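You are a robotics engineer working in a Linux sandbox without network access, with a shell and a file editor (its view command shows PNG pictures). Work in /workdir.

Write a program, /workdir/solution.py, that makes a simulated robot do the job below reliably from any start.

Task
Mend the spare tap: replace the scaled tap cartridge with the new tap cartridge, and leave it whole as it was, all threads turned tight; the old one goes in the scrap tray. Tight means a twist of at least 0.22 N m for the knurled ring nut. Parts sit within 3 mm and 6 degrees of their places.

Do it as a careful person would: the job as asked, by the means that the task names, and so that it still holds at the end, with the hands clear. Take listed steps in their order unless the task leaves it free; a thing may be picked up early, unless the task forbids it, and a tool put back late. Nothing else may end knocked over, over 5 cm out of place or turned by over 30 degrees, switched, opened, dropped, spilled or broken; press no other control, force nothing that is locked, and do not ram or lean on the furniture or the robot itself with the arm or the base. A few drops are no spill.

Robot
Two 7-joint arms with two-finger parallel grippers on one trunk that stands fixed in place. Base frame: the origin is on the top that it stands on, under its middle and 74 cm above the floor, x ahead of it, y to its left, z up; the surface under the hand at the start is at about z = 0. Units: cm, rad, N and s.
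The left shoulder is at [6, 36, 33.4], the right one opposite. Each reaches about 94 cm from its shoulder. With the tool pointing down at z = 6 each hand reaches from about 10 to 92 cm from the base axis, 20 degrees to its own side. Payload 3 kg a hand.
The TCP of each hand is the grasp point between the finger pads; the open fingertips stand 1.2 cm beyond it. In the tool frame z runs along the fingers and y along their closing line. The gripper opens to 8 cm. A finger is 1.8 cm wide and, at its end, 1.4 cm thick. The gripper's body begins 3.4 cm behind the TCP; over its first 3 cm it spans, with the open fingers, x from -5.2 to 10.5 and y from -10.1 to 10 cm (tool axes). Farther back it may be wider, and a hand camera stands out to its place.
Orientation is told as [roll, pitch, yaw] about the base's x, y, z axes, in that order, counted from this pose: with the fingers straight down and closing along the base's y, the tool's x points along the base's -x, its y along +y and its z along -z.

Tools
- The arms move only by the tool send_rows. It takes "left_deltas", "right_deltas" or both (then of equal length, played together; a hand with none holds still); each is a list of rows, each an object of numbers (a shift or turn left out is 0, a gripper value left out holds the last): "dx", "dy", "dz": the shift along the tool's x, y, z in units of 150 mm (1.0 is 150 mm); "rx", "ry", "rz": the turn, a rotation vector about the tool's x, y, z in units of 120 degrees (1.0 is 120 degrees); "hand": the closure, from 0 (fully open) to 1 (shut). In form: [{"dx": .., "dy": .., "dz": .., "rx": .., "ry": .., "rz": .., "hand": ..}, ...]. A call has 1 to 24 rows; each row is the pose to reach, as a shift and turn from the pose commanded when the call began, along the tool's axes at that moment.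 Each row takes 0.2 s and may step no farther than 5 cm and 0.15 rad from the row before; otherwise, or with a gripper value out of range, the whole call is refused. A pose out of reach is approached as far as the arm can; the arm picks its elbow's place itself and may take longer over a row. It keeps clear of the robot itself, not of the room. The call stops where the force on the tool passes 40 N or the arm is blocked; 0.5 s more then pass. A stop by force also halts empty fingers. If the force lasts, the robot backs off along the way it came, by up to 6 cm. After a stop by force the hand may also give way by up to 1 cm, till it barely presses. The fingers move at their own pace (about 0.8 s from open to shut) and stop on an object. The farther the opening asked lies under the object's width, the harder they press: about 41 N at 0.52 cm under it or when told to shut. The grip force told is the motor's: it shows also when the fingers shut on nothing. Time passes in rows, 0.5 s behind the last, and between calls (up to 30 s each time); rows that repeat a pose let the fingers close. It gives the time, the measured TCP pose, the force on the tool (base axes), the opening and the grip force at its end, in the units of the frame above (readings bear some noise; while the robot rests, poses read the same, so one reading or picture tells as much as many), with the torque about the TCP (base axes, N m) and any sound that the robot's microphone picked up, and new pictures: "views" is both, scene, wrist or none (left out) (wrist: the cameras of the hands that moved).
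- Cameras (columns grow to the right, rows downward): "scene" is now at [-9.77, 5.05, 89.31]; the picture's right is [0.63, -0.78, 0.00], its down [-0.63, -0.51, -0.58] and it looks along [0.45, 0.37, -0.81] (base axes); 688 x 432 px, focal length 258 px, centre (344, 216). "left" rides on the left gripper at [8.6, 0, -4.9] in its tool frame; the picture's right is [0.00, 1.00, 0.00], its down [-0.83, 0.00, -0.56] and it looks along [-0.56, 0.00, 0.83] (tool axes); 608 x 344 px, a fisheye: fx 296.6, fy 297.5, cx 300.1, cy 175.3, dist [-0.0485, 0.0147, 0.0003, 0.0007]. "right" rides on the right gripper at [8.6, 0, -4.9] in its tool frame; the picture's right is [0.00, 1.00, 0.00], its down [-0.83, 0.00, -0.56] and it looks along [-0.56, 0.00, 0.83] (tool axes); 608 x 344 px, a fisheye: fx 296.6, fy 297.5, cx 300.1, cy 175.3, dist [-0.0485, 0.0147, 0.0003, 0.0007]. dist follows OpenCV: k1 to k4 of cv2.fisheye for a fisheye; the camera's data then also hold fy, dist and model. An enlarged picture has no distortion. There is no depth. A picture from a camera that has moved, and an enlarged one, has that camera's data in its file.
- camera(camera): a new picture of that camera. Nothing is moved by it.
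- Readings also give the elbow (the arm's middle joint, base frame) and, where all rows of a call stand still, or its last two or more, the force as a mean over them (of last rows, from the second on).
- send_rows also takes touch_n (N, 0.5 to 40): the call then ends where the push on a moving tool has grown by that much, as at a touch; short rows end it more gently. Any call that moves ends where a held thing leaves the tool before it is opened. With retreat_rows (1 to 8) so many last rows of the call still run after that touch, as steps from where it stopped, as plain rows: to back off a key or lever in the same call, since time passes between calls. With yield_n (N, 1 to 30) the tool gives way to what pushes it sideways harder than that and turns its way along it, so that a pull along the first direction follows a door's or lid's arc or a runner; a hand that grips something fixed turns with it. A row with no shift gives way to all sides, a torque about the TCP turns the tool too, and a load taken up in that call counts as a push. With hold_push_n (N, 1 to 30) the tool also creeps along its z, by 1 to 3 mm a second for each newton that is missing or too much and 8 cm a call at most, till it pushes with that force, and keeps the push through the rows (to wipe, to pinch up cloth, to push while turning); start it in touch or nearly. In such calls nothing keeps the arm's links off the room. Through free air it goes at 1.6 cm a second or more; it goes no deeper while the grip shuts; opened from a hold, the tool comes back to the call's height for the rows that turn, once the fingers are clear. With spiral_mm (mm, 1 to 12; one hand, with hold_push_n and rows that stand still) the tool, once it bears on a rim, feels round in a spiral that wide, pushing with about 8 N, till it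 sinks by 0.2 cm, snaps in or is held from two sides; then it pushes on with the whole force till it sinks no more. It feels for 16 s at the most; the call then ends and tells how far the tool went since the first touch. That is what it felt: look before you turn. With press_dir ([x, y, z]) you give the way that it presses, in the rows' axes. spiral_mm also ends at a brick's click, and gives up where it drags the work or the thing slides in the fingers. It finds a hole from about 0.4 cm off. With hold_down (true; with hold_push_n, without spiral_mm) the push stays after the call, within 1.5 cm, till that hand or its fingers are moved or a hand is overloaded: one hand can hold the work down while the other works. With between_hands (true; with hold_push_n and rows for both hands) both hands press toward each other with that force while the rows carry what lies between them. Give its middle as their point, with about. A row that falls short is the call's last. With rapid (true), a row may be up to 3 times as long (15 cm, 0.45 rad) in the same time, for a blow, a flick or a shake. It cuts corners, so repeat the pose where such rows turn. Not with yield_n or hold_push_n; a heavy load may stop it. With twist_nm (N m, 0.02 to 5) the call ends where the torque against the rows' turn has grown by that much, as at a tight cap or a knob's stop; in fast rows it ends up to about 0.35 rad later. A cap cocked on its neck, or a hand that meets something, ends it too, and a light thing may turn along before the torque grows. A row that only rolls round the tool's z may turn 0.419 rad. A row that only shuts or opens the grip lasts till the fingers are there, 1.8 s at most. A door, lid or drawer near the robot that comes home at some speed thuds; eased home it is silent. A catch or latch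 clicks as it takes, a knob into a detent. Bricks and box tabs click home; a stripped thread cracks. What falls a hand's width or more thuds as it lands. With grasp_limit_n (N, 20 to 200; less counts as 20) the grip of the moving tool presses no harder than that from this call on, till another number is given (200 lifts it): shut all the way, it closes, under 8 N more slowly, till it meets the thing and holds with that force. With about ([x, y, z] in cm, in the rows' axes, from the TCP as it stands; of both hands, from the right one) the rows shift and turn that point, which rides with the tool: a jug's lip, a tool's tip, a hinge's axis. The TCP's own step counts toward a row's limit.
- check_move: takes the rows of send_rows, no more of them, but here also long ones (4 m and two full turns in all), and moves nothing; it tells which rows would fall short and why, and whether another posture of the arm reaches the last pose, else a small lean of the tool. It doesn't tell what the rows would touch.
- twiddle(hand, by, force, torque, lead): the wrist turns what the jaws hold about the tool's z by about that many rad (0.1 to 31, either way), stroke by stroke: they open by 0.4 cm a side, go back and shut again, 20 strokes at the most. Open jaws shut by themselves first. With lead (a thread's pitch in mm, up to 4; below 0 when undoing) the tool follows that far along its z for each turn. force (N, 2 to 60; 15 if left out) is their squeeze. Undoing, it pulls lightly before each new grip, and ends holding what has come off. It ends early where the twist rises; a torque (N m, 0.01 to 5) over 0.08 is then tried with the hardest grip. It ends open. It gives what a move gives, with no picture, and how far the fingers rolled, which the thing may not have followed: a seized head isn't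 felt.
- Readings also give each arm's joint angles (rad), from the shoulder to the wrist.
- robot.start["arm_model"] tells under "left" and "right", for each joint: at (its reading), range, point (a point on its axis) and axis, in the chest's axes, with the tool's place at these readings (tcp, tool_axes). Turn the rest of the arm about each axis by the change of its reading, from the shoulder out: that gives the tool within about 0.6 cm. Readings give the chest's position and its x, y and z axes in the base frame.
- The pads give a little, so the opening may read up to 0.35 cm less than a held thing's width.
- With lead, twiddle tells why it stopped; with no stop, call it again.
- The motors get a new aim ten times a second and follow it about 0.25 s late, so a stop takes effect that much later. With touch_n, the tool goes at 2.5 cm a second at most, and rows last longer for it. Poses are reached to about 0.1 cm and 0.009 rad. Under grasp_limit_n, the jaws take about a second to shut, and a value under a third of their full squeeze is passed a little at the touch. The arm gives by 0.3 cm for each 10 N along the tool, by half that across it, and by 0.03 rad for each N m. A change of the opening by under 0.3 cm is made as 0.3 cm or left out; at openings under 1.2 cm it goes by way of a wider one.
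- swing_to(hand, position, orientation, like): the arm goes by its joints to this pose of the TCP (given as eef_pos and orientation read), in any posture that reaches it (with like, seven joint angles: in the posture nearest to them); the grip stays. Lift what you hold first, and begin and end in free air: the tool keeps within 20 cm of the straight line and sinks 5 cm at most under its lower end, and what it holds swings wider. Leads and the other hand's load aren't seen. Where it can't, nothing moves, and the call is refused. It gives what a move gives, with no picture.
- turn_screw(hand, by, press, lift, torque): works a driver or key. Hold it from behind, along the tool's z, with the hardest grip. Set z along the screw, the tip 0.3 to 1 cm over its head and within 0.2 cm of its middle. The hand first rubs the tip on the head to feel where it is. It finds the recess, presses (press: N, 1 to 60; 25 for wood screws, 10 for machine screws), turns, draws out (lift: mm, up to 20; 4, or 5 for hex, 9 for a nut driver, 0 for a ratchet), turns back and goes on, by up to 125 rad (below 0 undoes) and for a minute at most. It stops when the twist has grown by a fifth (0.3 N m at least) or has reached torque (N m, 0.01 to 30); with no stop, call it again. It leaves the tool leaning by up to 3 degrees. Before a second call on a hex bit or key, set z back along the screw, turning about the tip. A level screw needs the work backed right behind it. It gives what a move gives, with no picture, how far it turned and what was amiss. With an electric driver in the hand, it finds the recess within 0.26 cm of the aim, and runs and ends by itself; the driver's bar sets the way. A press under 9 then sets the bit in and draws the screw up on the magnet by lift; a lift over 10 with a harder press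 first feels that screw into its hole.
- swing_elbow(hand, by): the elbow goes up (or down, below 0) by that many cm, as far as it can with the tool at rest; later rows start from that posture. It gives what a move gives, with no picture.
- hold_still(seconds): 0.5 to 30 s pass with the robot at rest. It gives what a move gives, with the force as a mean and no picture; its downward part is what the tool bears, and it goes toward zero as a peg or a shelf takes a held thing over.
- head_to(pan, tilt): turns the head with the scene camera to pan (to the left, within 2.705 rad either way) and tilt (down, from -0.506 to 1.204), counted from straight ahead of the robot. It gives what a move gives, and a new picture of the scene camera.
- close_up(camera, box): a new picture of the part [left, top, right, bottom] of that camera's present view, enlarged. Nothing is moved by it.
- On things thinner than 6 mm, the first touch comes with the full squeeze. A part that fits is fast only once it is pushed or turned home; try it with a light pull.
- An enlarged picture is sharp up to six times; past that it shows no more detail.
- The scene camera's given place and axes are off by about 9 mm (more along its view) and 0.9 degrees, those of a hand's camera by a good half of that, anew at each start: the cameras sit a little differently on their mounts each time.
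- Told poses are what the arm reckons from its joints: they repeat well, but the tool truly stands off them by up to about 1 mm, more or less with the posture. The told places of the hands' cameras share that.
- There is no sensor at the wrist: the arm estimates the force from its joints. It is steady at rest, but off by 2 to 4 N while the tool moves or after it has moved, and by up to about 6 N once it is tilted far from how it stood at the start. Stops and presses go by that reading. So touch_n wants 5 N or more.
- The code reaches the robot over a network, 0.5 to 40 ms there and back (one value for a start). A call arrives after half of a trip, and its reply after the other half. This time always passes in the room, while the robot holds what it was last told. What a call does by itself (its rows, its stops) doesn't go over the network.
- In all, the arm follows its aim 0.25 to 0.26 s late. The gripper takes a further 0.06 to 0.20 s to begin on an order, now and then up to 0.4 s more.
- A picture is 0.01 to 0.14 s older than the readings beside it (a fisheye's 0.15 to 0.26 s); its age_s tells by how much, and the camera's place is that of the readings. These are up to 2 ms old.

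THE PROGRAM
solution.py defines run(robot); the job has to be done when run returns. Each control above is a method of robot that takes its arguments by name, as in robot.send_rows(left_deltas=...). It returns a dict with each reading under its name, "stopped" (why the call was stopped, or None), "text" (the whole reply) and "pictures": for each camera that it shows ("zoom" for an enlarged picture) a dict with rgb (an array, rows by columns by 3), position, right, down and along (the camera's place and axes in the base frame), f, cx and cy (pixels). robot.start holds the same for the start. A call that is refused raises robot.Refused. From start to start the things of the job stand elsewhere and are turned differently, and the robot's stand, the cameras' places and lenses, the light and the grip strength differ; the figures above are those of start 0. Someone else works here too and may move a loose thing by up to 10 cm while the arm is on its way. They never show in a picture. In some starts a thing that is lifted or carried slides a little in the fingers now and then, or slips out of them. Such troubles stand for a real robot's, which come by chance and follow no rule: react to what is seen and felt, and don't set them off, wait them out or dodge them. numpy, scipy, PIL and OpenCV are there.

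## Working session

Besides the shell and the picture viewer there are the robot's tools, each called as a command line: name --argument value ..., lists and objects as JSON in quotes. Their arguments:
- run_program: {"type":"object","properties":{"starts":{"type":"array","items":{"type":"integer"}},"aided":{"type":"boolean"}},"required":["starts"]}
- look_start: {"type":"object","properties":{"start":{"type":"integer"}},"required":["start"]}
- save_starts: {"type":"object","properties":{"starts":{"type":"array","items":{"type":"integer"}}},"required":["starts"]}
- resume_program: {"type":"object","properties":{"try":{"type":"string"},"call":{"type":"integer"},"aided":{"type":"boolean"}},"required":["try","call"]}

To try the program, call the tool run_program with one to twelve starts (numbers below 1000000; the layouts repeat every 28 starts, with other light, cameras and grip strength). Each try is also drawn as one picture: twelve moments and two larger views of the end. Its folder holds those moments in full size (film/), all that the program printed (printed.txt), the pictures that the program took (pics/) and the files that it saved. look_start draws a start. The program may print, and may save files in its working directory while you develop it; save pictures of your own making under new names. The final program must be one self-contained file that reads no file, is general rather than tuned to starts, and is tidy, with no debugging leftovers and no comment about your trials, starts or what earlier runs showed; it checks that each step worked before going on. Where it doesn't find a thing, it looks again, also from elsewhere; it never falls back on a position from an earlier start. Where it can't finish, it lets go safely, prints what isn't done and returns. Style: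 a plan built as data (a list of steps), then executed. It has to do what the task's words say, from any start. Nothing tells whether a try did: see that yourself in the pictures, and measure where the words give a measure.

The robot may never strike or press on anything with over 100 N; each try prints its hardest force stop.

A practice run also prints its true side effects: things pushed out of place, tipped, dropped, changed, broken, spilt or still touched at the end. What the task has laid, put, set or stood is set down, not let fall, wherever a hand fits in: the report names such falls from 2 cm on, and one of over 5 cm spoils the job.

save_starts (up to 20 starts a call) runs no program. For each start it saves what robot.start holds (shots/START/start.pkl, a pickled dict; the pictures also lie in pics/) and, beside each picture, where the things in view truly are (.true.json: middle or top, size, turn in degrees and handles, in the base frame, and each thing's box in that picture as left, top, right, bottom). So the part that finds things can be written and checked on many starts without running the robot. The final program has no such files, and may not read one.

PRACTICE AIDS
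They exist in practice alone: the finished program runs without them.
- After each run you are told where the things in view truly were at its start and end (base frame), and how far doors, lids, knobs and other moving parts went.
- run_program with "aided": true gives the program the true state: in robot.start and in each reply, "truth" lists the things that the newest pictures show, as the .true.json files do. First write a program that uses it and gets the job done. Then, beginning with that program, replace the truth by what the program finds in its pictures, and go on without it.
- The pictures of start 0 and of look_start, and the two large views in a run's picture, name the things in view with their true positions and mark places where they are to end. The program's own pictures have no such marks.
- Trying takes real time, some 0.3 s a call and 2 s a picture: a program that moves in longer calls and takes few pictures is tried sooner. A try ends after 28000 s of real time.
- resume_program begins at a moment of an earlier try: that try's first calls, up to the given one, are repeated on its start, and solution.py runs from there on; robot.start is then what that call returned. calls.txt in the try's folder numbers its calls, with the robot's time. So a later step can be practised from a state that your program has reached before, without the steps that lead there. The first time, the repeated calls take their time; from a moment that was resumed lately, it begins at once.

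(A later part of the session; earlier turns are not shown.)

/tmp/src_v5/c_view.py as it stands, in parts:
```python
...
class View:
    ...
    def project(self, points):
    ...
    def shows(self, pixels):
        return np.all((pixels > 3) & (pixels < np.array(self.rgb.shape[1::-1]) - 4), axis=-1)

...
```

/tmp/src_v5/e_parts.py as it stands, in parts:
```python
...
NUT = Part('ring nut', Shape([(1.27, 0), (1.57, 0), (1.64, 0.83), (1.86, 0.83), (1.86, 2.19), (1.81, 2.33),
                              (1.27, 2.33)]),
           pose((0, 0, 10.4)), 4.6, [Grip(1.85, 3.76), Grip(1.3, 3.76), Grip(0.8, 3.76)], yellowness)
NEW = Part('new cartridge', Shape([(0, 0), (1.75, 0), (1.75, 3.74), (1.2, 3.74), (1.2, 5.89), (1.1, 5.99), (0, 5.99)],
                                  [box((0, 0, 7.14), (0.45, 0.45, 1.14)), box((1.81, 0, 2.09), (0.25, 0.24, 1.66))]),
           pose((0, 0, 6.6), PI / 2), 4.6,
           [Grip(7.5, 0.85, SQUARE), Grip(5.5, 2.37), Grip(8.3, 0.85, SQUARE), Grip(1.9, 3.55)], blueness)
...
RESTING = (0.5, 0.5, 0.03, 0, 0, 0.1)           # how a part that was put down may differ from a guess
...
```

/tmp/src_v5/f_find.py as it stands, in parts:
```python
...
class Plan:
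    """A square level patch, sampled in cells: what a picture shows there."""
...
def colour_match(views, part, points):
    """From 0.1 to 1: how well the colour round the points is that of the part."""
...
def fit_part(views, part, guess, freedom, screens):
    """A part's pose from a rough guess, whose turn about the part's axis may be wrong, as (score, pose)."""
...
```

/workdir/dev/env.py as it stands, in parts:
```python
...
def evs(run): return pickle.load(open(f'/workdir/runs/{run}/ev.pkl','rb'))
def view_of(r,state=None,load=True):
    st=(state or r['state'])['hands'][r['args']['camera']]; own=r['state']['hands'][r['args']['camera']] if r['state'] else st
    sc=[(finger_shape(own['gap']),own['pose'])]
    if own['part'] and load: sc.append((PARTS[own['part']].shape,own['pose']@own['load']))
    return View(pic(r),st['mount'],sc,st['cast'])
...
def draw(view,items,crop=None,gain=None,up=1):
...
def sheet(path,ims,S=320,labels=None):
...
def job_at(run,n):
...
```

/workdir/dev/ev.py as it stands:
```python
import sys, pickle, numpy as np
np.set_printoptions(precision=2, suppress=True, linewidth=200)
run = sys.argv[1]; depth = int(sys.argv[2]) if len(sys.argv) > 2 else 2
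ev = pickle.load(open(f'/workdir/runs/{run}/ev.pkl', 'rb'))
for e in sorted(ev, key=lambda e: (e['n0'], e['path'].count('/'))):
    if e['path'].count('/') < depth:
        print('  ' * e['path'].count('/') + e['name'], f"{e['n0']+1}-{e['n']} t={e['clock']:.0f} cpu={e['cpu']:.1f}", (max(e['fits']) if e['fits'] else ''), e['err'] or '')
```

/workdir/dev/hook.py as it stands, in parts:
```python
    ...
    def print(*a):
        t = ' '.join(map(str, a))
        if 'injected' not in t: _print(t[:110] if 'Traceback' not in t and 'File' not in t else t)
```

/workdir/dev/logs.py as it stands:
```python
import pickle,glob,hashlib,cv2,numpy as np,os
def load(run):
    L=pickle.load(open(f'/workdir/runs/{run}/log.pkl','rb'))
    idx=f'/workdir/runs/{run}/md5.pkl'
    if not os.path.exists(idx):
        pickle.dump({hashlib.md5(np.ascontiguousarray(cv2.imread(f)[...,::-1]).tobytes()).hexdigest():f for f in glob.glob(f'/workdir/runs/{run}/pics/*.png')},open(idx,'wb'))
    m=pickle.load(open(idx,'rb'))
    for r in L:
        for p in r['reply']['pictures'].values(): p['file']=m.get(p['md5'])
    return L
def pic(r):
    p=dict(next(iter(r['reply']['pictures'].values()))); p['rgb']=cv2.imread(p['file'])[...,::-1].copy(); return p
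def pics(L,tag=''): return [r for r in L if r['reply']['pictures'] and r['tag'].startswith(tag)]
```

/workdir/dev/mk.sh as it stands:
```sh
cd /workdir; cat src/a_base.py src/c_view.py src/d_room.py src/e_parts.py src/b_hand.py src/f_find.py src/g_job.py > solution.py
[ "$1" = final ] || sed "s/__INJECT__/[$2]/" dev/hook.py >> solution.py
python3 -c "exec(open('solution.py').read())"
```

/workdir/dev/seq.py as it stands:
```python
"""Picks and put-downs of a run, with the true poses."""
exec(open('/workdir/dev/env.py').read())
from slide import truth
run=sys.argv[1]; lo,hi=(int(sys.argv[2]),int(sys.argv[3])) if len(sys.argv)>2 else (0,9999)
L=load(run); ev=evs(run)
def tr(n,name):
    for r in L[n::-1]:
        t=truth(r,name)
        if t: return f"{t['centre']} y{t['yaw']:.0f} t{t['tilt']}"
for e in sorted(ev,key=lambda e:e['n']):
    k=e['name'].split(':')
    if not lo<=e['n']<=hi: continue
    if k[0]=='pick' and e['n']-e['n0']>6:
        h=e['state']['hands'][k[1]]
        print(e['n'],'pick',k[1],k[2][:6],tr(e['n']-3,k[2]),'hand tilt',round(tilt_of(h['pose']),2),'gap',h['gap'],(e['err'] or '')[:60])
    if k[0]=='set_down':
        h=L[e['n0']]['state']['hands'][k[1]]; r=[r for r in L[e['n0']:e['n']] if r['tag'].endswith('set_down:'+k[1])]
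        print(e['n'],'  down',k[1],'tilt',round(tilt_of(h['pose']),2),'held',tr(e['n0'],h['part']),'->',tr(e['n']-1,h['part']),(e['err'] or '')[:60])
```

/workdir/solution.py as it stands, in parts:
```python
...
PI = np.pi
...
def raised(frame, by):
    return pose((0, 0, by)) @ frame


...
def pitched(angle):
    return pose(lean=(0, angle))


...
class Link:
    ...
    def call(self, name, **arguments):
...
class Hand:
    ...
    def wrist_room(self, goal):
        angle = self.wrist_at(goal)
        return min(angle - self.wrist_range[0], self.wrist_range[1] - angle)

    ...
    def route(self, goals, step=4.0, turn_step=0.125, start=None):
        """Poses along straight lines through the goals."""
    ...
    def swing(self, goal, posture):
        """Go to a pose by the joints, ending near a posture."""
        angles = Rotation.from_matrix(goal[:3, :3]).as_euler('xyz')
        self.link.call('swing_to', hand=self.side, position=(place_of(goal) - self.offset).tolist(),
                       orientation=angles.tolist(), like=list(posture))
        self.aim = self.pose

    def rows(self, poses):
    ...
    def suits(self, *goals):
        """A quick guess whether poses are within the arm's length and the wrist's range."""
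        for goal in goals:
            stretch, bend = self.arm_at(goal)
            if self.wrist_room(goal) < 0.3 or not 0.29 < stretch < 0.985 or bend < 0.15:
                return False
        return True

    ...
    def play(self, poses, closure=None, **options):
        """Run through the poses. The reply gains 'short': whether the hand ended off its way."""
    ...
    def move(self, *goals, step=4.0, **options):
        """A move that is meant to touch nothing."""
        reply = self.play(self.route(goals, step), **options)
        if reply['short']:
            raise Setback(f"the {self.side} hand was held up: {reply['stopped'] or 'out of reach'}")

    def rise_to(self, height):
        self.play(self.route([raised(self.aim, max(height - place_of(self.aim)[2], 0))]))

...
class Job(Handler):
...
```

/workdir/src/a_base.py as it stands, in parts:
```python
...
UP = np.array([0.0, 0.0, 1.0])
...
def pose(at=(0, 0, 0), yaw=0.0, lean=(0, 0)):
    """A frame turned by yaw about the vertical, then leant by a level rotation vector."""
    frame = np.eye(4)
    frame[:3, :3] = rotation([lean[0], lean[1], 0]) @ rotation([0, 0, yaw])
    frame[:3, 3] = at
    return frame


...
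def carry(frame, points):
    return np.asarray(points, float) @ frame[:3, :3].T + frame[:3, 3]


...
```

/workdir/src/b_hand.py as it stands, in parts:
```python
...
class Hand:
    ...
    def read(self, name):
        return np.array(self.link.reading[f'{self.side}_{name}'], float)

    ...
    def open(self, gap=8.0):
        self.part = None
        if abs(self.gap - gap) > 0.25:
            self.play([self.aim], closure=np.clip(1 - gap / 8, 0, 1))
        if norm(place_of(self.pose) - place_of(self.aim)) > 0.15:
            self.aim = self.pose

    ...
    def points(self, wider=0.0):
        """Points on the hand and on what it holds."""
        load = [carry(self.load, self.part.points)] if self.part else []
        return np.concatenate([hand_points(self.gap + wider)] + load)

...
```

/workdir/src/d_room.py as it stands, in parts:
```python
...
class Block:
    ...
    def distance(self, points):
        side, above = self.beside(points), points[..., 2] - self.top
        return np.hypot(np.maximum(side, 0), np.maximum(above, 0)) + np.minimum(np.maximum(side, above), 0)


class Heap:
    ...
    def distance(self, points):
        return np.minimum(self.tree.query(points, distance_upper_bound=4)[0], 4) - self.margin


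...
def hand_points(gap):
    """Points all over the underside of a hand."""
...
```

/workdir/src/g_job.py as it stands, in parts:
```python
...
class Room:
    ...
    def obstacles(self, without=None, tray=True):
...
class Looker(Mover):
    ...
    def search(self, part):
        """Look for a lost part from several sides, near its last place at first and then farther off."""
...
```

```bash
cd /workdir && python3 dev/ev.py 032_start64 3 | cut -c1-120 | head -40; python3 - <<'E'
exec(open('/workdir/dev/env.py').read())
run='032_start64'; L=load(run); ev=evs(run)
st=L[80]['state']
ims=[];lab=[]
P=pose((23.8,47.6,0),np.radians(-50+180))
for r in L:
    if r['name'] in('camera','close_up'):
        v=view_of(r,L[-1]['state'])
        if v.shows(v.project(carry(P,NEW.middle))) and len(ims)<20:
            sc=fit_part([v],NEW,P,RESTING,[])[0]
            ims.append(draw(v,[(NEW.round,P)],crop=240)); lab.append(f"{r['n']} {r['args']['camera'][0]} {sc:.2f} {colour_match([v],NEW,carry(P,[NEW.middle]))[0]:.2f}")
sheet('/tmp/a.png',ims,240,lab)
E
```

```text
survey 1-211 t=336 cpu=138.2 0.35 Failure('the new cartridge was not found')
  overview 4-12 t=10 cpu=0.0  
  overview 13-21 t=16 cpu=0.0  
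  find_tap 22-22 t=16 cpu=0.7  
  calibrate_on_dots 23-38 t=33 cpu=0.8 0.33 
  overview 39-48 t=41 cpu=0.0  
  search:new cartridge 49-211 t=336 cpu=125.0 0.35 Failure('the new cartridge was not found')
    engage:right 49-48 t=41 cpu=0.0  
    travel:right 50-51 t=56 cpu=0.0  
    travel:right 55-56 t=60 cpu=0.0  
    travel:right 60-61 t=65 cpu=0.0  
    find_fallen:new cartridge 64-63 t=66 cpu=10.6 0.11 
    engage:right 64-63 t=66 cpu=0.0  
    travel:right 65-66 t=82 cpu=0.0  
    engage:left 71-78 t=92 cpu=0.5 0.35 
    find_fallen:new cartridge 79-78 t=92 cpu=5.7 0.19 
    engage:right 79-82 t=105 cpu=0.0  
    travel:right 84-85 t=107 cpu=0.0  
    travel:right 89-90 t=112 cpu=0.0  
    travel:right 94-95 t=116 cpu=0.0  
    find_fallen:new cartridge 98-97 t=117 cpu=16.5 0.18 
    engage:left 98-100 t=141 cpu=0.0  
    travel:left 102-104 t=145 cpu=0.0  
    travel:left 108-109 t=150 cpu=0.0  
    travel:left 113-115 t=157 cpu=0.0  
    find_fallen:new cartridge 118-117 t=158 cpu=8.8 0.13 
    engage:right 118-120 t=174 cpu=0.0  
    travel:right 122-123 t=177 cpu=0.0  
    travel:right 127-128 t=182 cpu=0.0  
    travel:right 132-133 t=187 cpu=0.0  
    find_fallen:new cartridge 136-135 t=188 cpu=17.5 0.2 
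    engage:right 136-135 t=188 cpu=0.0  
    engage:left 136-138 t=213 cpu=0.0  
    travel:left 140-142 t=217 cpu=0.0  
    travel:left 146-147 t=223 cpu=0.0  
    travel:left 151-154 t=233 cpu=0.0  
    find_fallen:new cartridge 157-156 t=234 cpu=12.4 0.16 
    engage:right 157-160 t=254 cpu=0.0  
    travel:right 162-163 t=257 cpu=0.0  
    engage:left 166-167 t=261 cpu=0.0  
```

View /tmp/a.png

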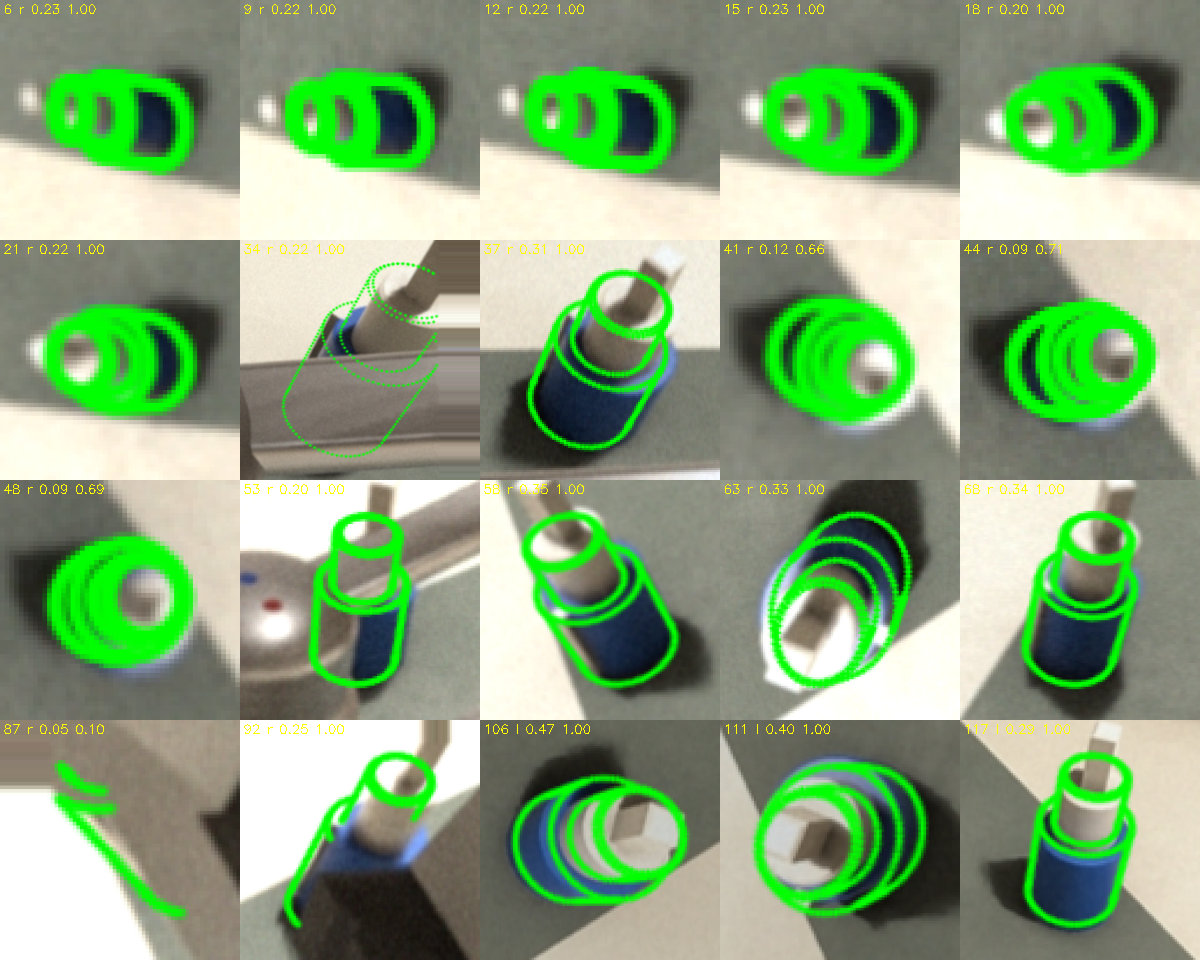

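```bash
cd /workdir && python3 dev/seq.py 032_start73 | cut -c1-120 | tail -12; python3 dev/seq.py 032_start76 | cut -c1-120 | tail -4; cat dev/why.py | head -40; python3 - <<'E'
exec(open('/workdir/dev/env.py').read())
ims=[]
for run,n in (('032_start73',403),('032_start76',237)):
    L=load(run); k=[r for r in L[:n] if r['name']=='close_up'][-3:]
    ims+= [draw(view_of(r),[]) for r in k[-2:]]
    job=job_at(run,n); room=job.room
    part=NUT if '73' in run else NEW
    c=carry(room.loose[part],part.middle); S=12
    g=Plan(c*[1,1,0],17,0.0833)
    H=np.zeros(g.points.shape[:2])
    for z in np.arange(0.5,26,1.5):
        P=g.points[::3,::3]+UP*z
        d=np.min([o.distance(P) for o in room.obstacles()],0)
        H=np.where(cv2.resize(d,H.shape[::-1])<0.3,z,H)
    im=cv2.applyColorMap(np.uint8(H*10),cv2.COLORMAP_TURBO); im[H==0]=255
    ims.append(im[::-1,::-1].copy())
sheet('/tmp/a.png',ims,420)
E
```

```text
162 pick right scaled [35.3, 35.5, 10.8] y-90 t0 hand tilt 0.0 gap 0.87 
176   down right tilt 0.01 held [29.4, 21.0, 8.7] y-90 t1 -> [29.4, 21.1, 4.6] y-90 t0 
203 pick left new ca [40.4, 59.6, 4.2] y-153 t0 hand tilt 0.01 gap 0.87 
242 pick left new ca [43.3, 54.4, 1.9] y-150 t90 hand tilt 0.5 gap 3.38 
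279   down left tilt 0.51 held [16.4, 0.6, 6.1] y-26 t90 -> [15.5, 0.9, 1.8] y-26 t90 
293 pick right new ca [15.5, 0.9, 1.8] y-26 t90 hand tilt 0.4 gap 2.28 
306   down right tilt 0.88 held [38.8, 15.9, 9.0] y-148 t17 -> [37.2, 16.7, 4.2] y-149 t0 
318 pick right new ca [37.2, 16.7, 4.2] y-149 t0 hand tilt 0.0 gap 0.85 
337   down right tilt 0.01 held [38.6, 15.8, 8.1] y0 t1 -> [38.5, 15.8, 4.2] y0 t0 
351 pick right new ca [38.5, 15.8, 4.2] y0 t0 hand tilt 0.0 gap 0.85 
376 pick right ring n [44.8, 4.1, 1.2] y114 t0 hand tilt 0.0 gap 5.36 Setback('the ring nut has been moved')
399 pick right ring n [44.8, 4.1, 1.2] y114 t0 hand tilt 0.0 gap 5.36 
156   down right tilt 0.01 held [10.1, 17.8, 5.3] y64 t0 -> [10.0, 17.9, 1.2] y64 t0 
169 pick right scaled [35.3, 25.5, 10.8] y-90 t0 hand tilt 0.01 gap 0.85 
183   down right tilt 0.02 held [23.6, 14.6, 8.7] y-90 t1 -> [23.5, 14.7, 4.6] y-90 t0 
206 pick right new ca [23.5, 38.5, 4.2] y-17 t0 hand tilt 0.1 gap 0.85 
exec(open('/workdir/dev/env.py').read())
import collections
for a in sys.argv[1:]:
    run=a.split(':')[0]; ev=evs(run); L=load(run)
    e=next(e for e in ev if e['name'].startswith('hold') and e['err'] and 'no hand' in e['err']) if ':' not in a else None
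    n=e['n'] if e else int(a.split(':')[1]); job=job_at(run,n); room=job.room
    part=PARTS[e['name'].split(':')[-1] if e else a.split(':')[2]]; frame=room.places()[part]
    print(run,n,part.name,place_of(frame),'yaw',round(np.degrees(yaw_of(frame))),'tilt',round(tilt_of(frame),2),{p.name:place_of(f).round(0).tolist() for p,f in room.loose.items() if p is not part})
    obstacles=room.fixtures if part in room.mounted else room.obstacles(part)
    for hand in job.hands:
        for use in USES:
            c=collections.Counter(); best=-9
            for g in job.grasps(hand,part,frame[2,:3],use):
                goal=frame@g.frame; pts=hand_points(g.grip.width+1.6)
                if carry(goal,pts)[:,2].min()<0.2+room.ground(place_of(goal)): c['table']+=1
                elif not hand.suits(goal): c['suits']+=1
                else:
                    d=[min(clearance([o],carry(backed(goal,by),pts)) for by in (0,2,4)) for o in obstacles]; best=max(best,min(d))
                    c['ok' if min(d)>0.2 else f'o{np.argmin(d)}']+=1
            if c: print('  ',hand.side,use,dict(c),round(best,2))
    if e: print('  checks:',[r['reply']['text'][:150] for r in L[e['n0']:e['n']] if r['name']=='check_move' and 'every row' not in r['reply']['text']][:2], sum(r['name']=='check_move' for r in L[e['n0']:e['n']]))
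```

View /tmp/a.png

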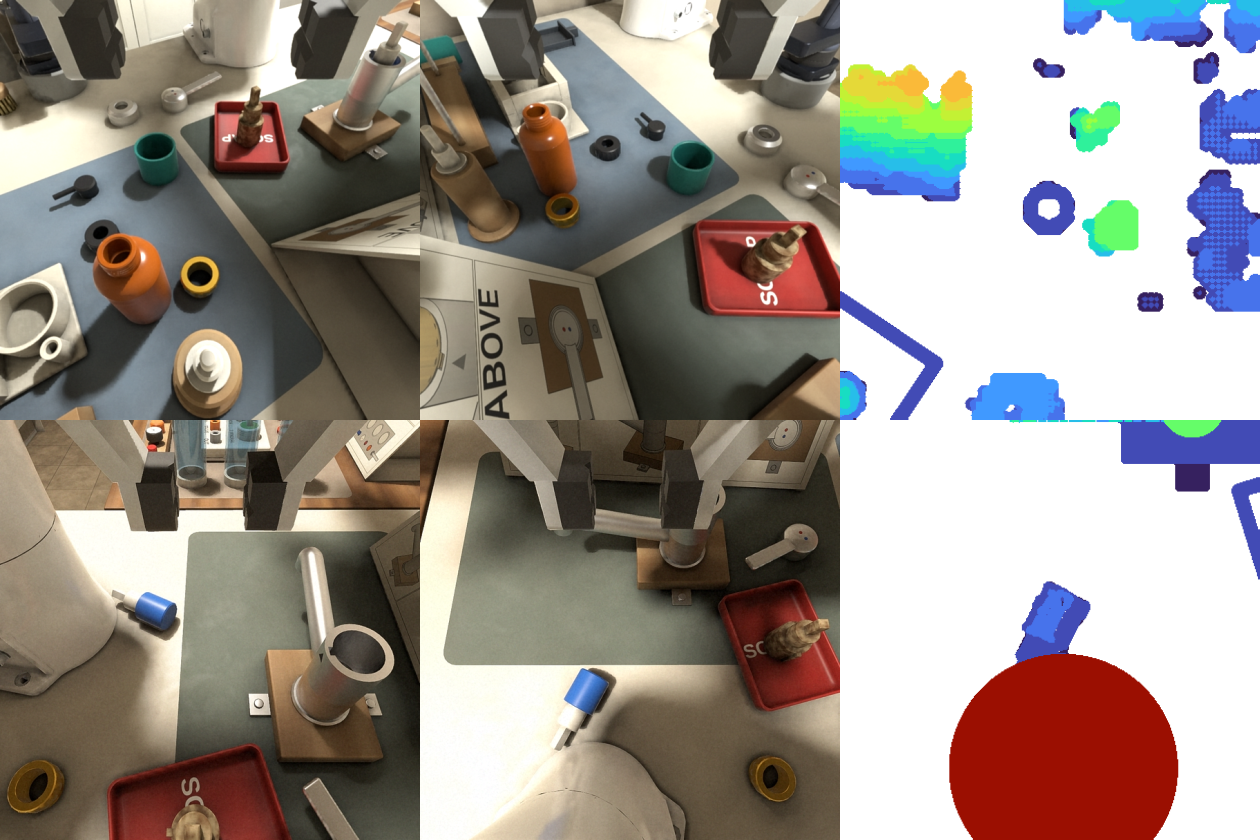

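```bash
cd /workdir && ls runs/030_start0 dev; head -c 1500 runs/030_start0/printed.txt; cat dev/feas.py; python3 - <<'E'
exec(open('/workdir/dev/env.py').read())
import collections,re
L=load('032_start76')
c=collections.Counter(re.sub(r'[\d.]+','#',r['reply']['text'])[:230] for r in L[206:280] if r['name']=='check_move')
for k,v in c.most_common(5): print(v,k)
E
```

```text
dev:
aided1.py
bad.py
cal.py
cal2.py
chart.py
collect.py
e1.py
ed.py
elb.py
env.py
err.py
ev.py
feas.py
geo.py
geo2.py
geo3.py
hook.py
kin.py
lg.py
lib0.py
logs.py
mk.sh
mont.py
q3.py
seq.py
show.py
slide.py
t_dots.py
t_fit.py
t_fit2.py
t_load.py
t_look.py
t_new.py
t_sight.py
t_sp.py
t_sur.py
t_sur2.py
t_sur3.py
tr.py
tune.py
vis.py
why.py

runs/030_start0:
calls.txt
film
film.png
out.pkl
pics
printed.txt
solution.py
(6, 36) -1.5 29.0 (row 7: the arm would meet the robot's body; short by 16.0 cm and 0.0  | 29.0 (row 2: the arm would meet the robot's body; short by 16.0 cm and 0.0  | 19.2 (row 4: the arm would meet the other arm; short by 29.9 cm and 0.0 rad
(6, 36) -0.8 21.5 (row 2: the arm would meet the robot's body; short by 7.6 cm and 0.0 r | 21.5 (row 2: the arm would meet the robot's body; short by 5.9 cm and 0.0 r | 16.2 (row 4: the arm would meet the robot's body; short by 9.2 cm and 0.0 r
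(6, 36) -0.2 21.5 (row 2: the arm would meet the robot's body; short by 7.2 cm and 0.0 r | 20.8 (row 3: the arm would meet the robot's body; short by 9.6 cm and 0.0 r | 16.2 (row 5: the arm would meet the robot's body; short by 9.0 cm and 0.0 r
(-5, 0) -0.3 19.2 (row 2: the arm would meet the robot's body; short by 1.5 cm and 0.0 r | 18.5 (row 3: the arm would meet the robot's body; short by 3.9 cm and 0.0 r | 14.0 (row 5: the arm would meet the robot's body; short by 3.2 cm and 0.0 r
(-5, 0) 0.0 19.2 (row 2: the arm would meet the robot's body; short by 1.9 cm and 0.0 r | 19.2 (row 3: the arm would meet the robot's body; short by 1.0 cm and 0.0 r | 14.0 (row 5: the arm would meet the robot's body; short by 3.5 cm and 0.0 r
(-5, 0) 0.6 18.5 (row 2: the arm would meet the robot's body; short by 1.0 cm and 0.0 r | 17.8 (row 4: the arm would meet the robot's body; short by 17.4 cm and 0.0  | 17.8 (row 6: the arm would meet the robot's body; short by 17.0 cm and 0.0 
(-5, 0) 1.0 29.0 (row 2: the arm"""How often has a fallen part no grasp?"""
exec(open('/workdir/dev/env.py').read())
import glob,os,collections
def rests_of(part,rng):
    yaw=rng.uniform(0,2*PI)
    if part in (NEW,OLD): kind=rng.choice(['side','up'],p=[0.85,0.15])
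    else: kind=rng.choice(['side','up','down'],p=[0.15,0.55,0.3])
    if kind=='up': r=pose()
    elif kind=='down': r=part.rests[-1]
    else: r=part.rests[1]@pose(yaw=PI/2 if part is HANDLE else rng.uniform(1,2*PI-1))
    return kind,pose(yaw=yaw)@r
def cases(count,seed=0):
    rng=np.random.default_rng(seed)
    runs=[os.path.basename(d) for d in sorted(glob.glob('/workdir/runs/027*')) if 'mended' in open(d+'/printed.txt').read()]
    for run in runs:
        L=load(run); ev=evs(run)
        moments=[e for e in ev if e['name']=='travel:right' and L[e['n0']]['state']['hands']['right']['part']]
        for e in [moments[i] for i in rng.choice(len(moments),count)]:
            job=job_at(run,e['n0']); room=job.room; hand=job.right; part=hand.part; hand.part=None
            if part is None: continue
            a,b=place_of(hand.pose),e['state']['hands']['right']['pose'][:3,3]
            for _ in range(50):
                kind,rest=rests_of(part,rng)
                p=(a+(b-a)*np.clip(rng.uniform(-0.5,1.1),0,1)+rng.normal(0,4.5,3))*[1,1,0]
                f=pose(p)@rest; pts=carry(f,part.points)
                g=room.ground(pts)
                if np.ptp(g)>0: continue
                f=raised(f,g[0]); pts=carry(f,part.points)
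                if min(o.distance(pts[pts[:,2]>g[0]+0.3]).min() for o in room.obstacles(part))>0: break
            else: continue
            room.loose[part]=f
            yield run,job,part,kind,f
def best_use(job,part,margin=0.2,hands=None):
    room=job.room; f=room.loose[part]; obstacles=room.obstacles(part)
    for use in USES:
        for hand in hands or job.hands:
            for g in job.grasps(hand,part,f[2,:3],use):
                if job.leeway(hand,f@g.frame,g.grip.width,obstacles)>margin: return use
    return None

def reasons(job,part):
    room=job.room; frame=room.loose[part]; obstacles=room.obstacles(part); out=[]
    names=['base','clamp','body','spout','armR','armL','post']+['relief']*(len(room.fixtures)>3)+[p.name[:4] for p in room.places() if p is not part]+['tray']*4
    for hand in job.hands:
        c=collections.Counter(); best=-9
        for use in USES:
            for g in job.grasps(hand,part,frame[2,:3],use):
                goal=frame@g.frame; pts=hand_points(g.grip.width+1.6)
                if carry(goal,pts)[:,2].min()<0.2+room.ground(place_of(goal)): continue
                elif not hand.suits(goal): c['suits']+=1
                else:
                    d=[min(clearance([o],carry(backed(goal,by),pts)) for by in (0,2,4)) for o in obstacles]; best=max(best,min(d))
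                    c[names[np.argmin(d)]]+=1
        out.append(f'{hand.side[0]} {dict(c.most_common(4))} {best:.2f}'.replace("'",''))
    return ' | '.join(out)

if __name__=='__main__':
    import time
    C=collections.defaultdict(collections.Counter); ims=[]
    for run,job,part,kind,f in cases(int(sys.argv[1]),int(sys.argv[2])):
        u=best_use(job,part); log=[]
        while u is None and len(log)<2:
            t=time.time(); P=sorted(job.drags(part),key=lambda p:p[0])
            if not P: log.append('no push'); break
            c,hand,a,b=P[0]; job.room.loose[part]=pose((place_of(b)-place_of(a)))@job.room.loose[part]
            log.append(f'{hand.side} {(place_of(b)-place_of(a))[:2].round(0)} c={c:.1f} n={len(P)} {time.time()-t:.0f}s'); u=best_use(job,part)
        C[part.name,str(kind)][u]+=1
        if log: print(run[9:],part.name[:6],kind,carry(f,part.middle)[:2].round(0),'tap',place_of(job.room.tap)[:2].round(0),log,'->',u,flush=True)
    for k in sorted(C): print(k,dict(C[k]))
17 every row is in reach
17 right hand would fall short: row # (row #: the arm would meet the robot's body; short by # cm and # rad; another posture of the arm reaches the last pose)
4 right hand would fall short: row #, # (row #: the arm would meet the robot's body; short by # cm and # rad; another posture of the arm reaches the last pose)
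```

```bash
cd /workdir && sh dev/mk.sh final && cat >> solution.py <<'E'

import pickle
def run(robot):
    job = Job(robot); out = []
    for each in job.hands: each.rise_to(43)
    job.left.swing(job.REST['left'], job.TUCKED)
    for hand in job.hands:
        if hand is job.left:
            job.right.swing(job.REST['right'], job.UPRIGHT)
            hand.swing(job.REST['left'], job.UPRIGHT)
        hand.move(pose((*job.OPEN[hand.side][:2], 40), 0.3))
        for z, gap in ((2.0, 5.0), (4.7, 0.0)):
            hand.play([hand.aim] * 2, closure=1 - gap / 8)
            for centre, bearings in (((6, 36), (-1.0, -0.3, 0.3, 0.9)), ((-5, 0), (0.0, 0.7))):
                for b in bearings:
                    u = np.array([np.cos(b), np.sin(b), 0])
                    for rel in np.arange(8) * PI / 4:
                        for pitch in (-0.6, -0.3, 0, 0.45, 0.9)[z < 3:]:
                            ds = np.arange(24, 8.5, -1.0)
                            goals = [pose(np.r_[centre, z] + d * u, b + rel) @ pitched(pitch) for d in ds]
                            if hand.wrist_room(goals[6]) < 0.15: continue
                            lead = hand.route([raised(goals[0], 12)], 60, 0.8)
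                            reply = job.link.call('check_move', **{hand.side + '_deltas': hand.rows(lead + goals)})
                            out.append((hand.side, z, gap, centre, b, rel, pitch, len(lead), reply['text'], [hand.suits(g) for g in goals]))
    pickle.dump(out, open('out.pkl', 'wb')); print(len(out))
E
```

```text
(no output)
```

run_program --starts '[0]' --aided true

```text
start 0: the program ran to its end; ended at 27 s after 786 calls; force stops 0; side effects: none; picture: runs/033_start0/film.png
truly, at the start (base frame, cm): new tap cartridge middle [24.6, 32.5, 4.2], turned -102.0 degrees; tap handle middle [35.5, 28.9, 15.0], turned -90.0 degrees; dome cover middle [35.5, 25.5, 12.3], turned -90.0 degrees; scrap tray top [22.8, 11.2, 0.4], turned 11.0 degrees; filter housing middle [39.1, 69.0, 6.9], turned -90.0 degrees; filter housing middle [30.3, 69.0, 6.9], turned -90.0 degrees; pump unit middle [52.5, -9.5, 7.6], turned -90.0 degrees; filter housing middle [21.5, 69.0, 6.9], turned -90.0 degrees; leaflet middle [57.6, 20.7, 13.3], turned -103.0 degrees; turned pump stand middle [52.5, -9.5, 5.0], turned -90.0 degrees; soap flask middle [43.5, -11.5, 5.6], turned -90.0 degrees
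truly, at the end (base frame, cm): new tap cartridge middle [24.6, 32.5, 4.2], turned -102.0 degrees; tap handle middle [35.5, 28.9, 15.0], turned -90.0 degrees; dome cover middle [35.5, 25.5, 12.3], turned -90.0 degrees; scrap tray top [22.8, 11.2, 0.4], turned 11.0 degrees; pump unit middle [52.5, -9.5, 7.6], turned -90.0 degrees; rail bow middle [52.4, -31.0, 7.5], turned -90.0 degrees; soap flask middle [43.5, -11.5, 5.6], turned -90.0 degrees; turned pump stand middle [52.5, -9.5, 5.0], turned -90.0 degrees; filter housing middle [39.1, 69.0, 6.9], turned -90.0 degrees; filter housing middle [30.3, 69.0, 6.9], turned -90.0 degrees; leaflet middle [57.6, 20.7, 13.3], turned -103.0 degrees; leaflet middle [67.9, -29.5, 13.3], turned -90.0 degrees; pump collar middle [35.0, -13.0, 1.0], turned -90.0 degrees; filter housing middle [21.5, 69.0, 6.9], turned -90.0 degrees
775
```

```bash
cd /workdir && sh dev/mk.sh && cat > dev/keep.py <<'E'
exec(open('/workdir/dev/env.py').read())
import re
out=pickle.load(open('/workdir/runs/033_start0/out.pkl','rb'))
T={}
for side,z,gap,centre,b,rel,pitch,nl,text,suits in out:
    m=re.search(r'row (\d+)[\d, ]*\(row \d+: ([^;]*)',text)
    if m: k=int(m.group(1))-nl-1; why=m.group(2)
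    else: k=16; why=''
    d=24-k+1   # least distance reached
    T[side,z,centre,b,round(rel/PI*4),pitch]=(d if k>0 else 99,why,25-sum(suits))
if __name__=='__main__':
  for side in ('right','left'):
    for centre,b in (((6,36),-1.0),((6,36),-0.3),((6,36),0.3),((-5,0),0.0)):
        print(side,centre,b)
        for pitch in (-0.6,-0.3,0,0.45,0.9):
            row=[]
            for z in (2.0,4.7):
                row.append(' '.join((f"{T[k][0]:2d}"+('b' if 'body' in T[k][1] else 'a' if 'other' in T[k][1] else 'j') if k in T else ' - ') for k in [(side,z,centre,b,r,pitch) for r in range(8)]))
            print(f'  {pitch:5.2f}',' | '.join(row))
E
python3 dev/keep.py
```

```text
right (6, 36) -1.0
  -0.60  -   -   -   -   -   -   -   -  |  -  99a 21b 14b 13b 14b 21b 23b
  -0.30  -  20b 21b 15b 14b 15b 21b 21b |  -  20b 21b 15b 14b 15b 21b 21b
   0.00  -  17b 21b 17b 16b 18b 21b 18b |  -  17b 21b 17b 16b 18b 21b 18b
   0.45  -  16b 21b 21b 22b 23b 21b 16b |  -  15b 21b 21b 21a 23b 21b 16b
   0.90  -  13b 20b 24b 99a 99a 20b 99j |  -  13b 20b 24b 99a 99a 20b 23j
right (6, 36) -0.3
  -0.60  -   -   -   -   -   -   -   -  | 99a 22b 21b 14b 12b 13b 99j  - 
  -0.30 23b 19b 21b 16b 14b 15b 21b  -  | 23b 19b 21b 16b 14b 15b 21b  - 
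   0.00 22b 17b 21b 17b 16b 18b 21b  -  | 22b 17b 21b 17b 16b 17b 21b  - 
   0.45 17b 16b 20b 22a 22b 22b 21b  -  | 17b 16b 20b 21b 21a 22b 21b  - 
   0.90 13b 99j 99j 99a 99a 99b 20b  -  | 12b 99j 99j 99a 99a 99b 20b  - 
right (6, 36) 0.3
  -0.60  -   -   -   -   -   -   -   -  | 99a 21b 20b 99j 99j 99j  -   - 
  -0.30 99a 20b 20b 99j 99j 99j  -  99a | 99a 19b 20b 99j 99j 99j  -  99a
   0.00 99j 99j 99j 99j 99j 99j  -  99j | 99j 99j 99j 99j 99j 99j  -  99j
   0.45 99j 99j 99j 99a 99a 22b  -  99j | 99j 99j 99j 99a 99a 22b  -  99j
   0.90 99j 99j 99j 99a 99a 99b  -  99j | 99j 99j 99j 99a 99a 99b  -  99j
right (-5, 0) 0.0
  -0.60  -   -   -   -   -   -   -   -  | 24b 18b 18b 13b 12b 13b 18b  - 
  -0.30 22b 16b 19b 13b 12b 15b 19b  -  | 21b 15b 19b 12b 12b 14b 19b  - 
   0.00 19b 14b 19b 14b 14b 14b 19b  -  | 18b 12b 19b 13b 14b 13b 19b  - 
   0.45 14b 13b 19b 18b 19b 19b 19b 13b | 13b 13b 18b 16b 18b 18b 99j 13b
   0.90 10b 13b 20b 24b 99b 22b  -  13b | 12b 13b 17b 22b 99b 22b  -  13b
left (6, 36) -1.0
  -0.60  -   -   -   -   -   -   -   -  | 99b 99j  -   -  16j 14b 21j 99b
  -0.30 99j 99j 99j  -  20j 19j 99j 99j | 99j 99j 99j  -  21j 20j 99j 99j
   0.00 99j 99j 99j  -  99j 99j 99j 99j | 99j 99j 99j  -  99j 99j 99j 99j
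   0.45 18b 16b 21b 99b 99b 99j 99j 16j | 17b 17j 22j 99b 99j 99j 99j 17j
   0.90 13b 13b 20b 99b 99j 99j 99b 13b | 12b 13b 20b 99b 99j 99j 99j 13b
left (6, 36) -0.3
  -0.60  -   -   -   -   -   -   -   -  | 99b 99b  -   -  16j 14b 21b 99b
  -0.30 99j 99b 99b  -  20j 18j 99b 99b | 99b 99j 99j  -  21j 20j 99b 99b
   0.00 99b 99b 99b  -  99b 99b 99b 99b | 99b 99b 99b  -  99b 99b 99b 99b
   0.45 18b 16b 99b 99b 99b 99b 99j 15j | 19j 17j 99b 99b 99b 99b 99j 17j
   0.90 13b 13b 20b 99j 99j 99j 20b 13b | 12b 13b 20b 99j 99j 99j 20b 13b
left (6, 36) 0.3
  -0.60  -   -   -   -   -   -   -   -  | 99j 99b  -   -  14j 13j 20j 99j
  -0.30 99b 99b 99b  -  20j 18j 99j 99b | 99b 99b 99b  -  21j 20j 99j 99j
   0.00 99j 99j 99j  -  99j 99j 99j 99j | 99j 99j 99j  -  99j 99j 99j 99j
   0.45 17b 16b 20b 99j 99b 99b 99b 15j | 17b 17j 22j 99j 99b 99b 99b 17j
   0.90 12b 13b 20b 99j 99b 99b 20b 13b | 12b 12b 20b 99j 99j 99b 20b 12b
left (-5, 0) 0.0
  -0.60  -   -   -   -   -   -   -   -  | 23b  -  18b 13b 12b 13b 99j 99j
  -0.30 22b  -  19b 14b 12b 13b 19b 99b | 21b  -  19b 13b 12b 12b 19b 15b
   0.00 19b  -  19b 14b 14b 14b 19b 14b | 18b  -  19b 13b 14b 12b 19b 13b
   0.45 13b  -  99j 99j 19b 18b 19b 13b | 13b  -  99j 99j 18b 16b 18b 12b
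   0.90 10b 13b 99j 99j 99j 23b 20b 13b | 12b 13b 99j 99j 99j 23b 17b 13b
```

```bash
cd /workdir && python3 - <<'E'
exec(open('/workdir/dev/keep.py').read().split("if __name__")[0])
import collections
R=collections.defaultdict(list)
for (side,z,centre,b,r,pitch),(d,why,su) in T.items():
    if d<99 and 'body' in why:
        u=np.array([np.cos(b),np.sin(b),0]); g=pose(np.r_[centre,z]+(d-0.5)*u,b+r*PI/4)@pitched(pitch)
        P=carry(g,hand_points(5 if z<3 else 0)); dist=norm(P[:,:2]-centre,axis=1)
        R[centre,pitch,min(r,8-r)].append(dist.min())
for centre in ((6,36),(-5,0)):
    print(centre)
    for pitch in (-0.6,-0.3,0,0.45,0.9):
        print(f'{pitch:5.2f}','  '.join(f"{np.min(R[centre,pitch,r]):4.1f}/{np.median(R[centre,pitch,r]):4.1f}" if R[centre,pitch,r] else '    -    ' for r in range(5)))
# suits vs joint failures for the left hand
c=collections.Counter()
for (side,z,centre,b,r,pitch),(d,why,su) in T.items():
    if side=='left' and centre==(6,36) and d<99: c[pitch,r,d,su]+=1
print(sorted(k for k in c if k[2]<17))
E
```

```text
(6, 36)
-0.60     -       6.5/ 7.3   9.4/10.4   8.1/ 8.8   9.1/ 9.6
-0.30  9.2/ 9.2   5.1/ 5.8   9.4/10.4   7.2/ 7.2   9.5/ 9.5
 0.00 10.0/10.0   5.2/ 5.2  10.4/10.4   5.2/ 5.2   7.5/ 7.5
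 0.45  6.7/ 7.7   8.2/ 9.0   9.4/10.4   6.6/ 7.2   6.0/ 6.0
 0.90  6.2/ 7.2   7.0/ 8.0   8.4/ 9.4   8.6/ 8.6      -    
(-5, 0)
-0.60  4.2/ 5.2   3.7/ 4.4   6.4/ 7.4   6.7/ 8.1   7.1/ 9.1
-0.30  5.2/ 7.2   1.5/ 3.1   7.4/ 8.4   4.0/ 5.5   6.6/ 7.5
 0.00  4.0/ 6.0   0.2/ 2.2   7.4/ 8.4   0.2/ 1.7   3.5/ 5.5
 0.45  1.7/ 3.7   5.2/ 6.6   6.4/ 8.4   3.0/ 4.4   2.0/ 2.0
 0.90  5.2/ 6.2   5.1/ 8.0   6.4/ 7.4   5.1/ 7.2      -    
[(-0.6, 4, 14, 16), (-0.6, 4, 16, 16), (-0.6, 5, 13, 18), (-0.6, 5, 14, 18), (0.45, 0, 16, 19), (0.45, 1, 15, 20), (0.45, 1, 16, 20), (0.45, 7, 15, 20), (0.45, 7, 16, 20), (0.9, 0, 11, 9), (0.9, 0, 12, 9), (0.9, 0, 13, 9), (0.9, 1, 12, 9), (0.9, 1, 12, 11), (0.9, 1, 13, 9), (0.9, 1, 13, 11), (0.9, 7, 12, 9), (0.9, 7, 12, 11), (0.9, 7, 13, 9), (0.9, 7, 13, 11)]
```

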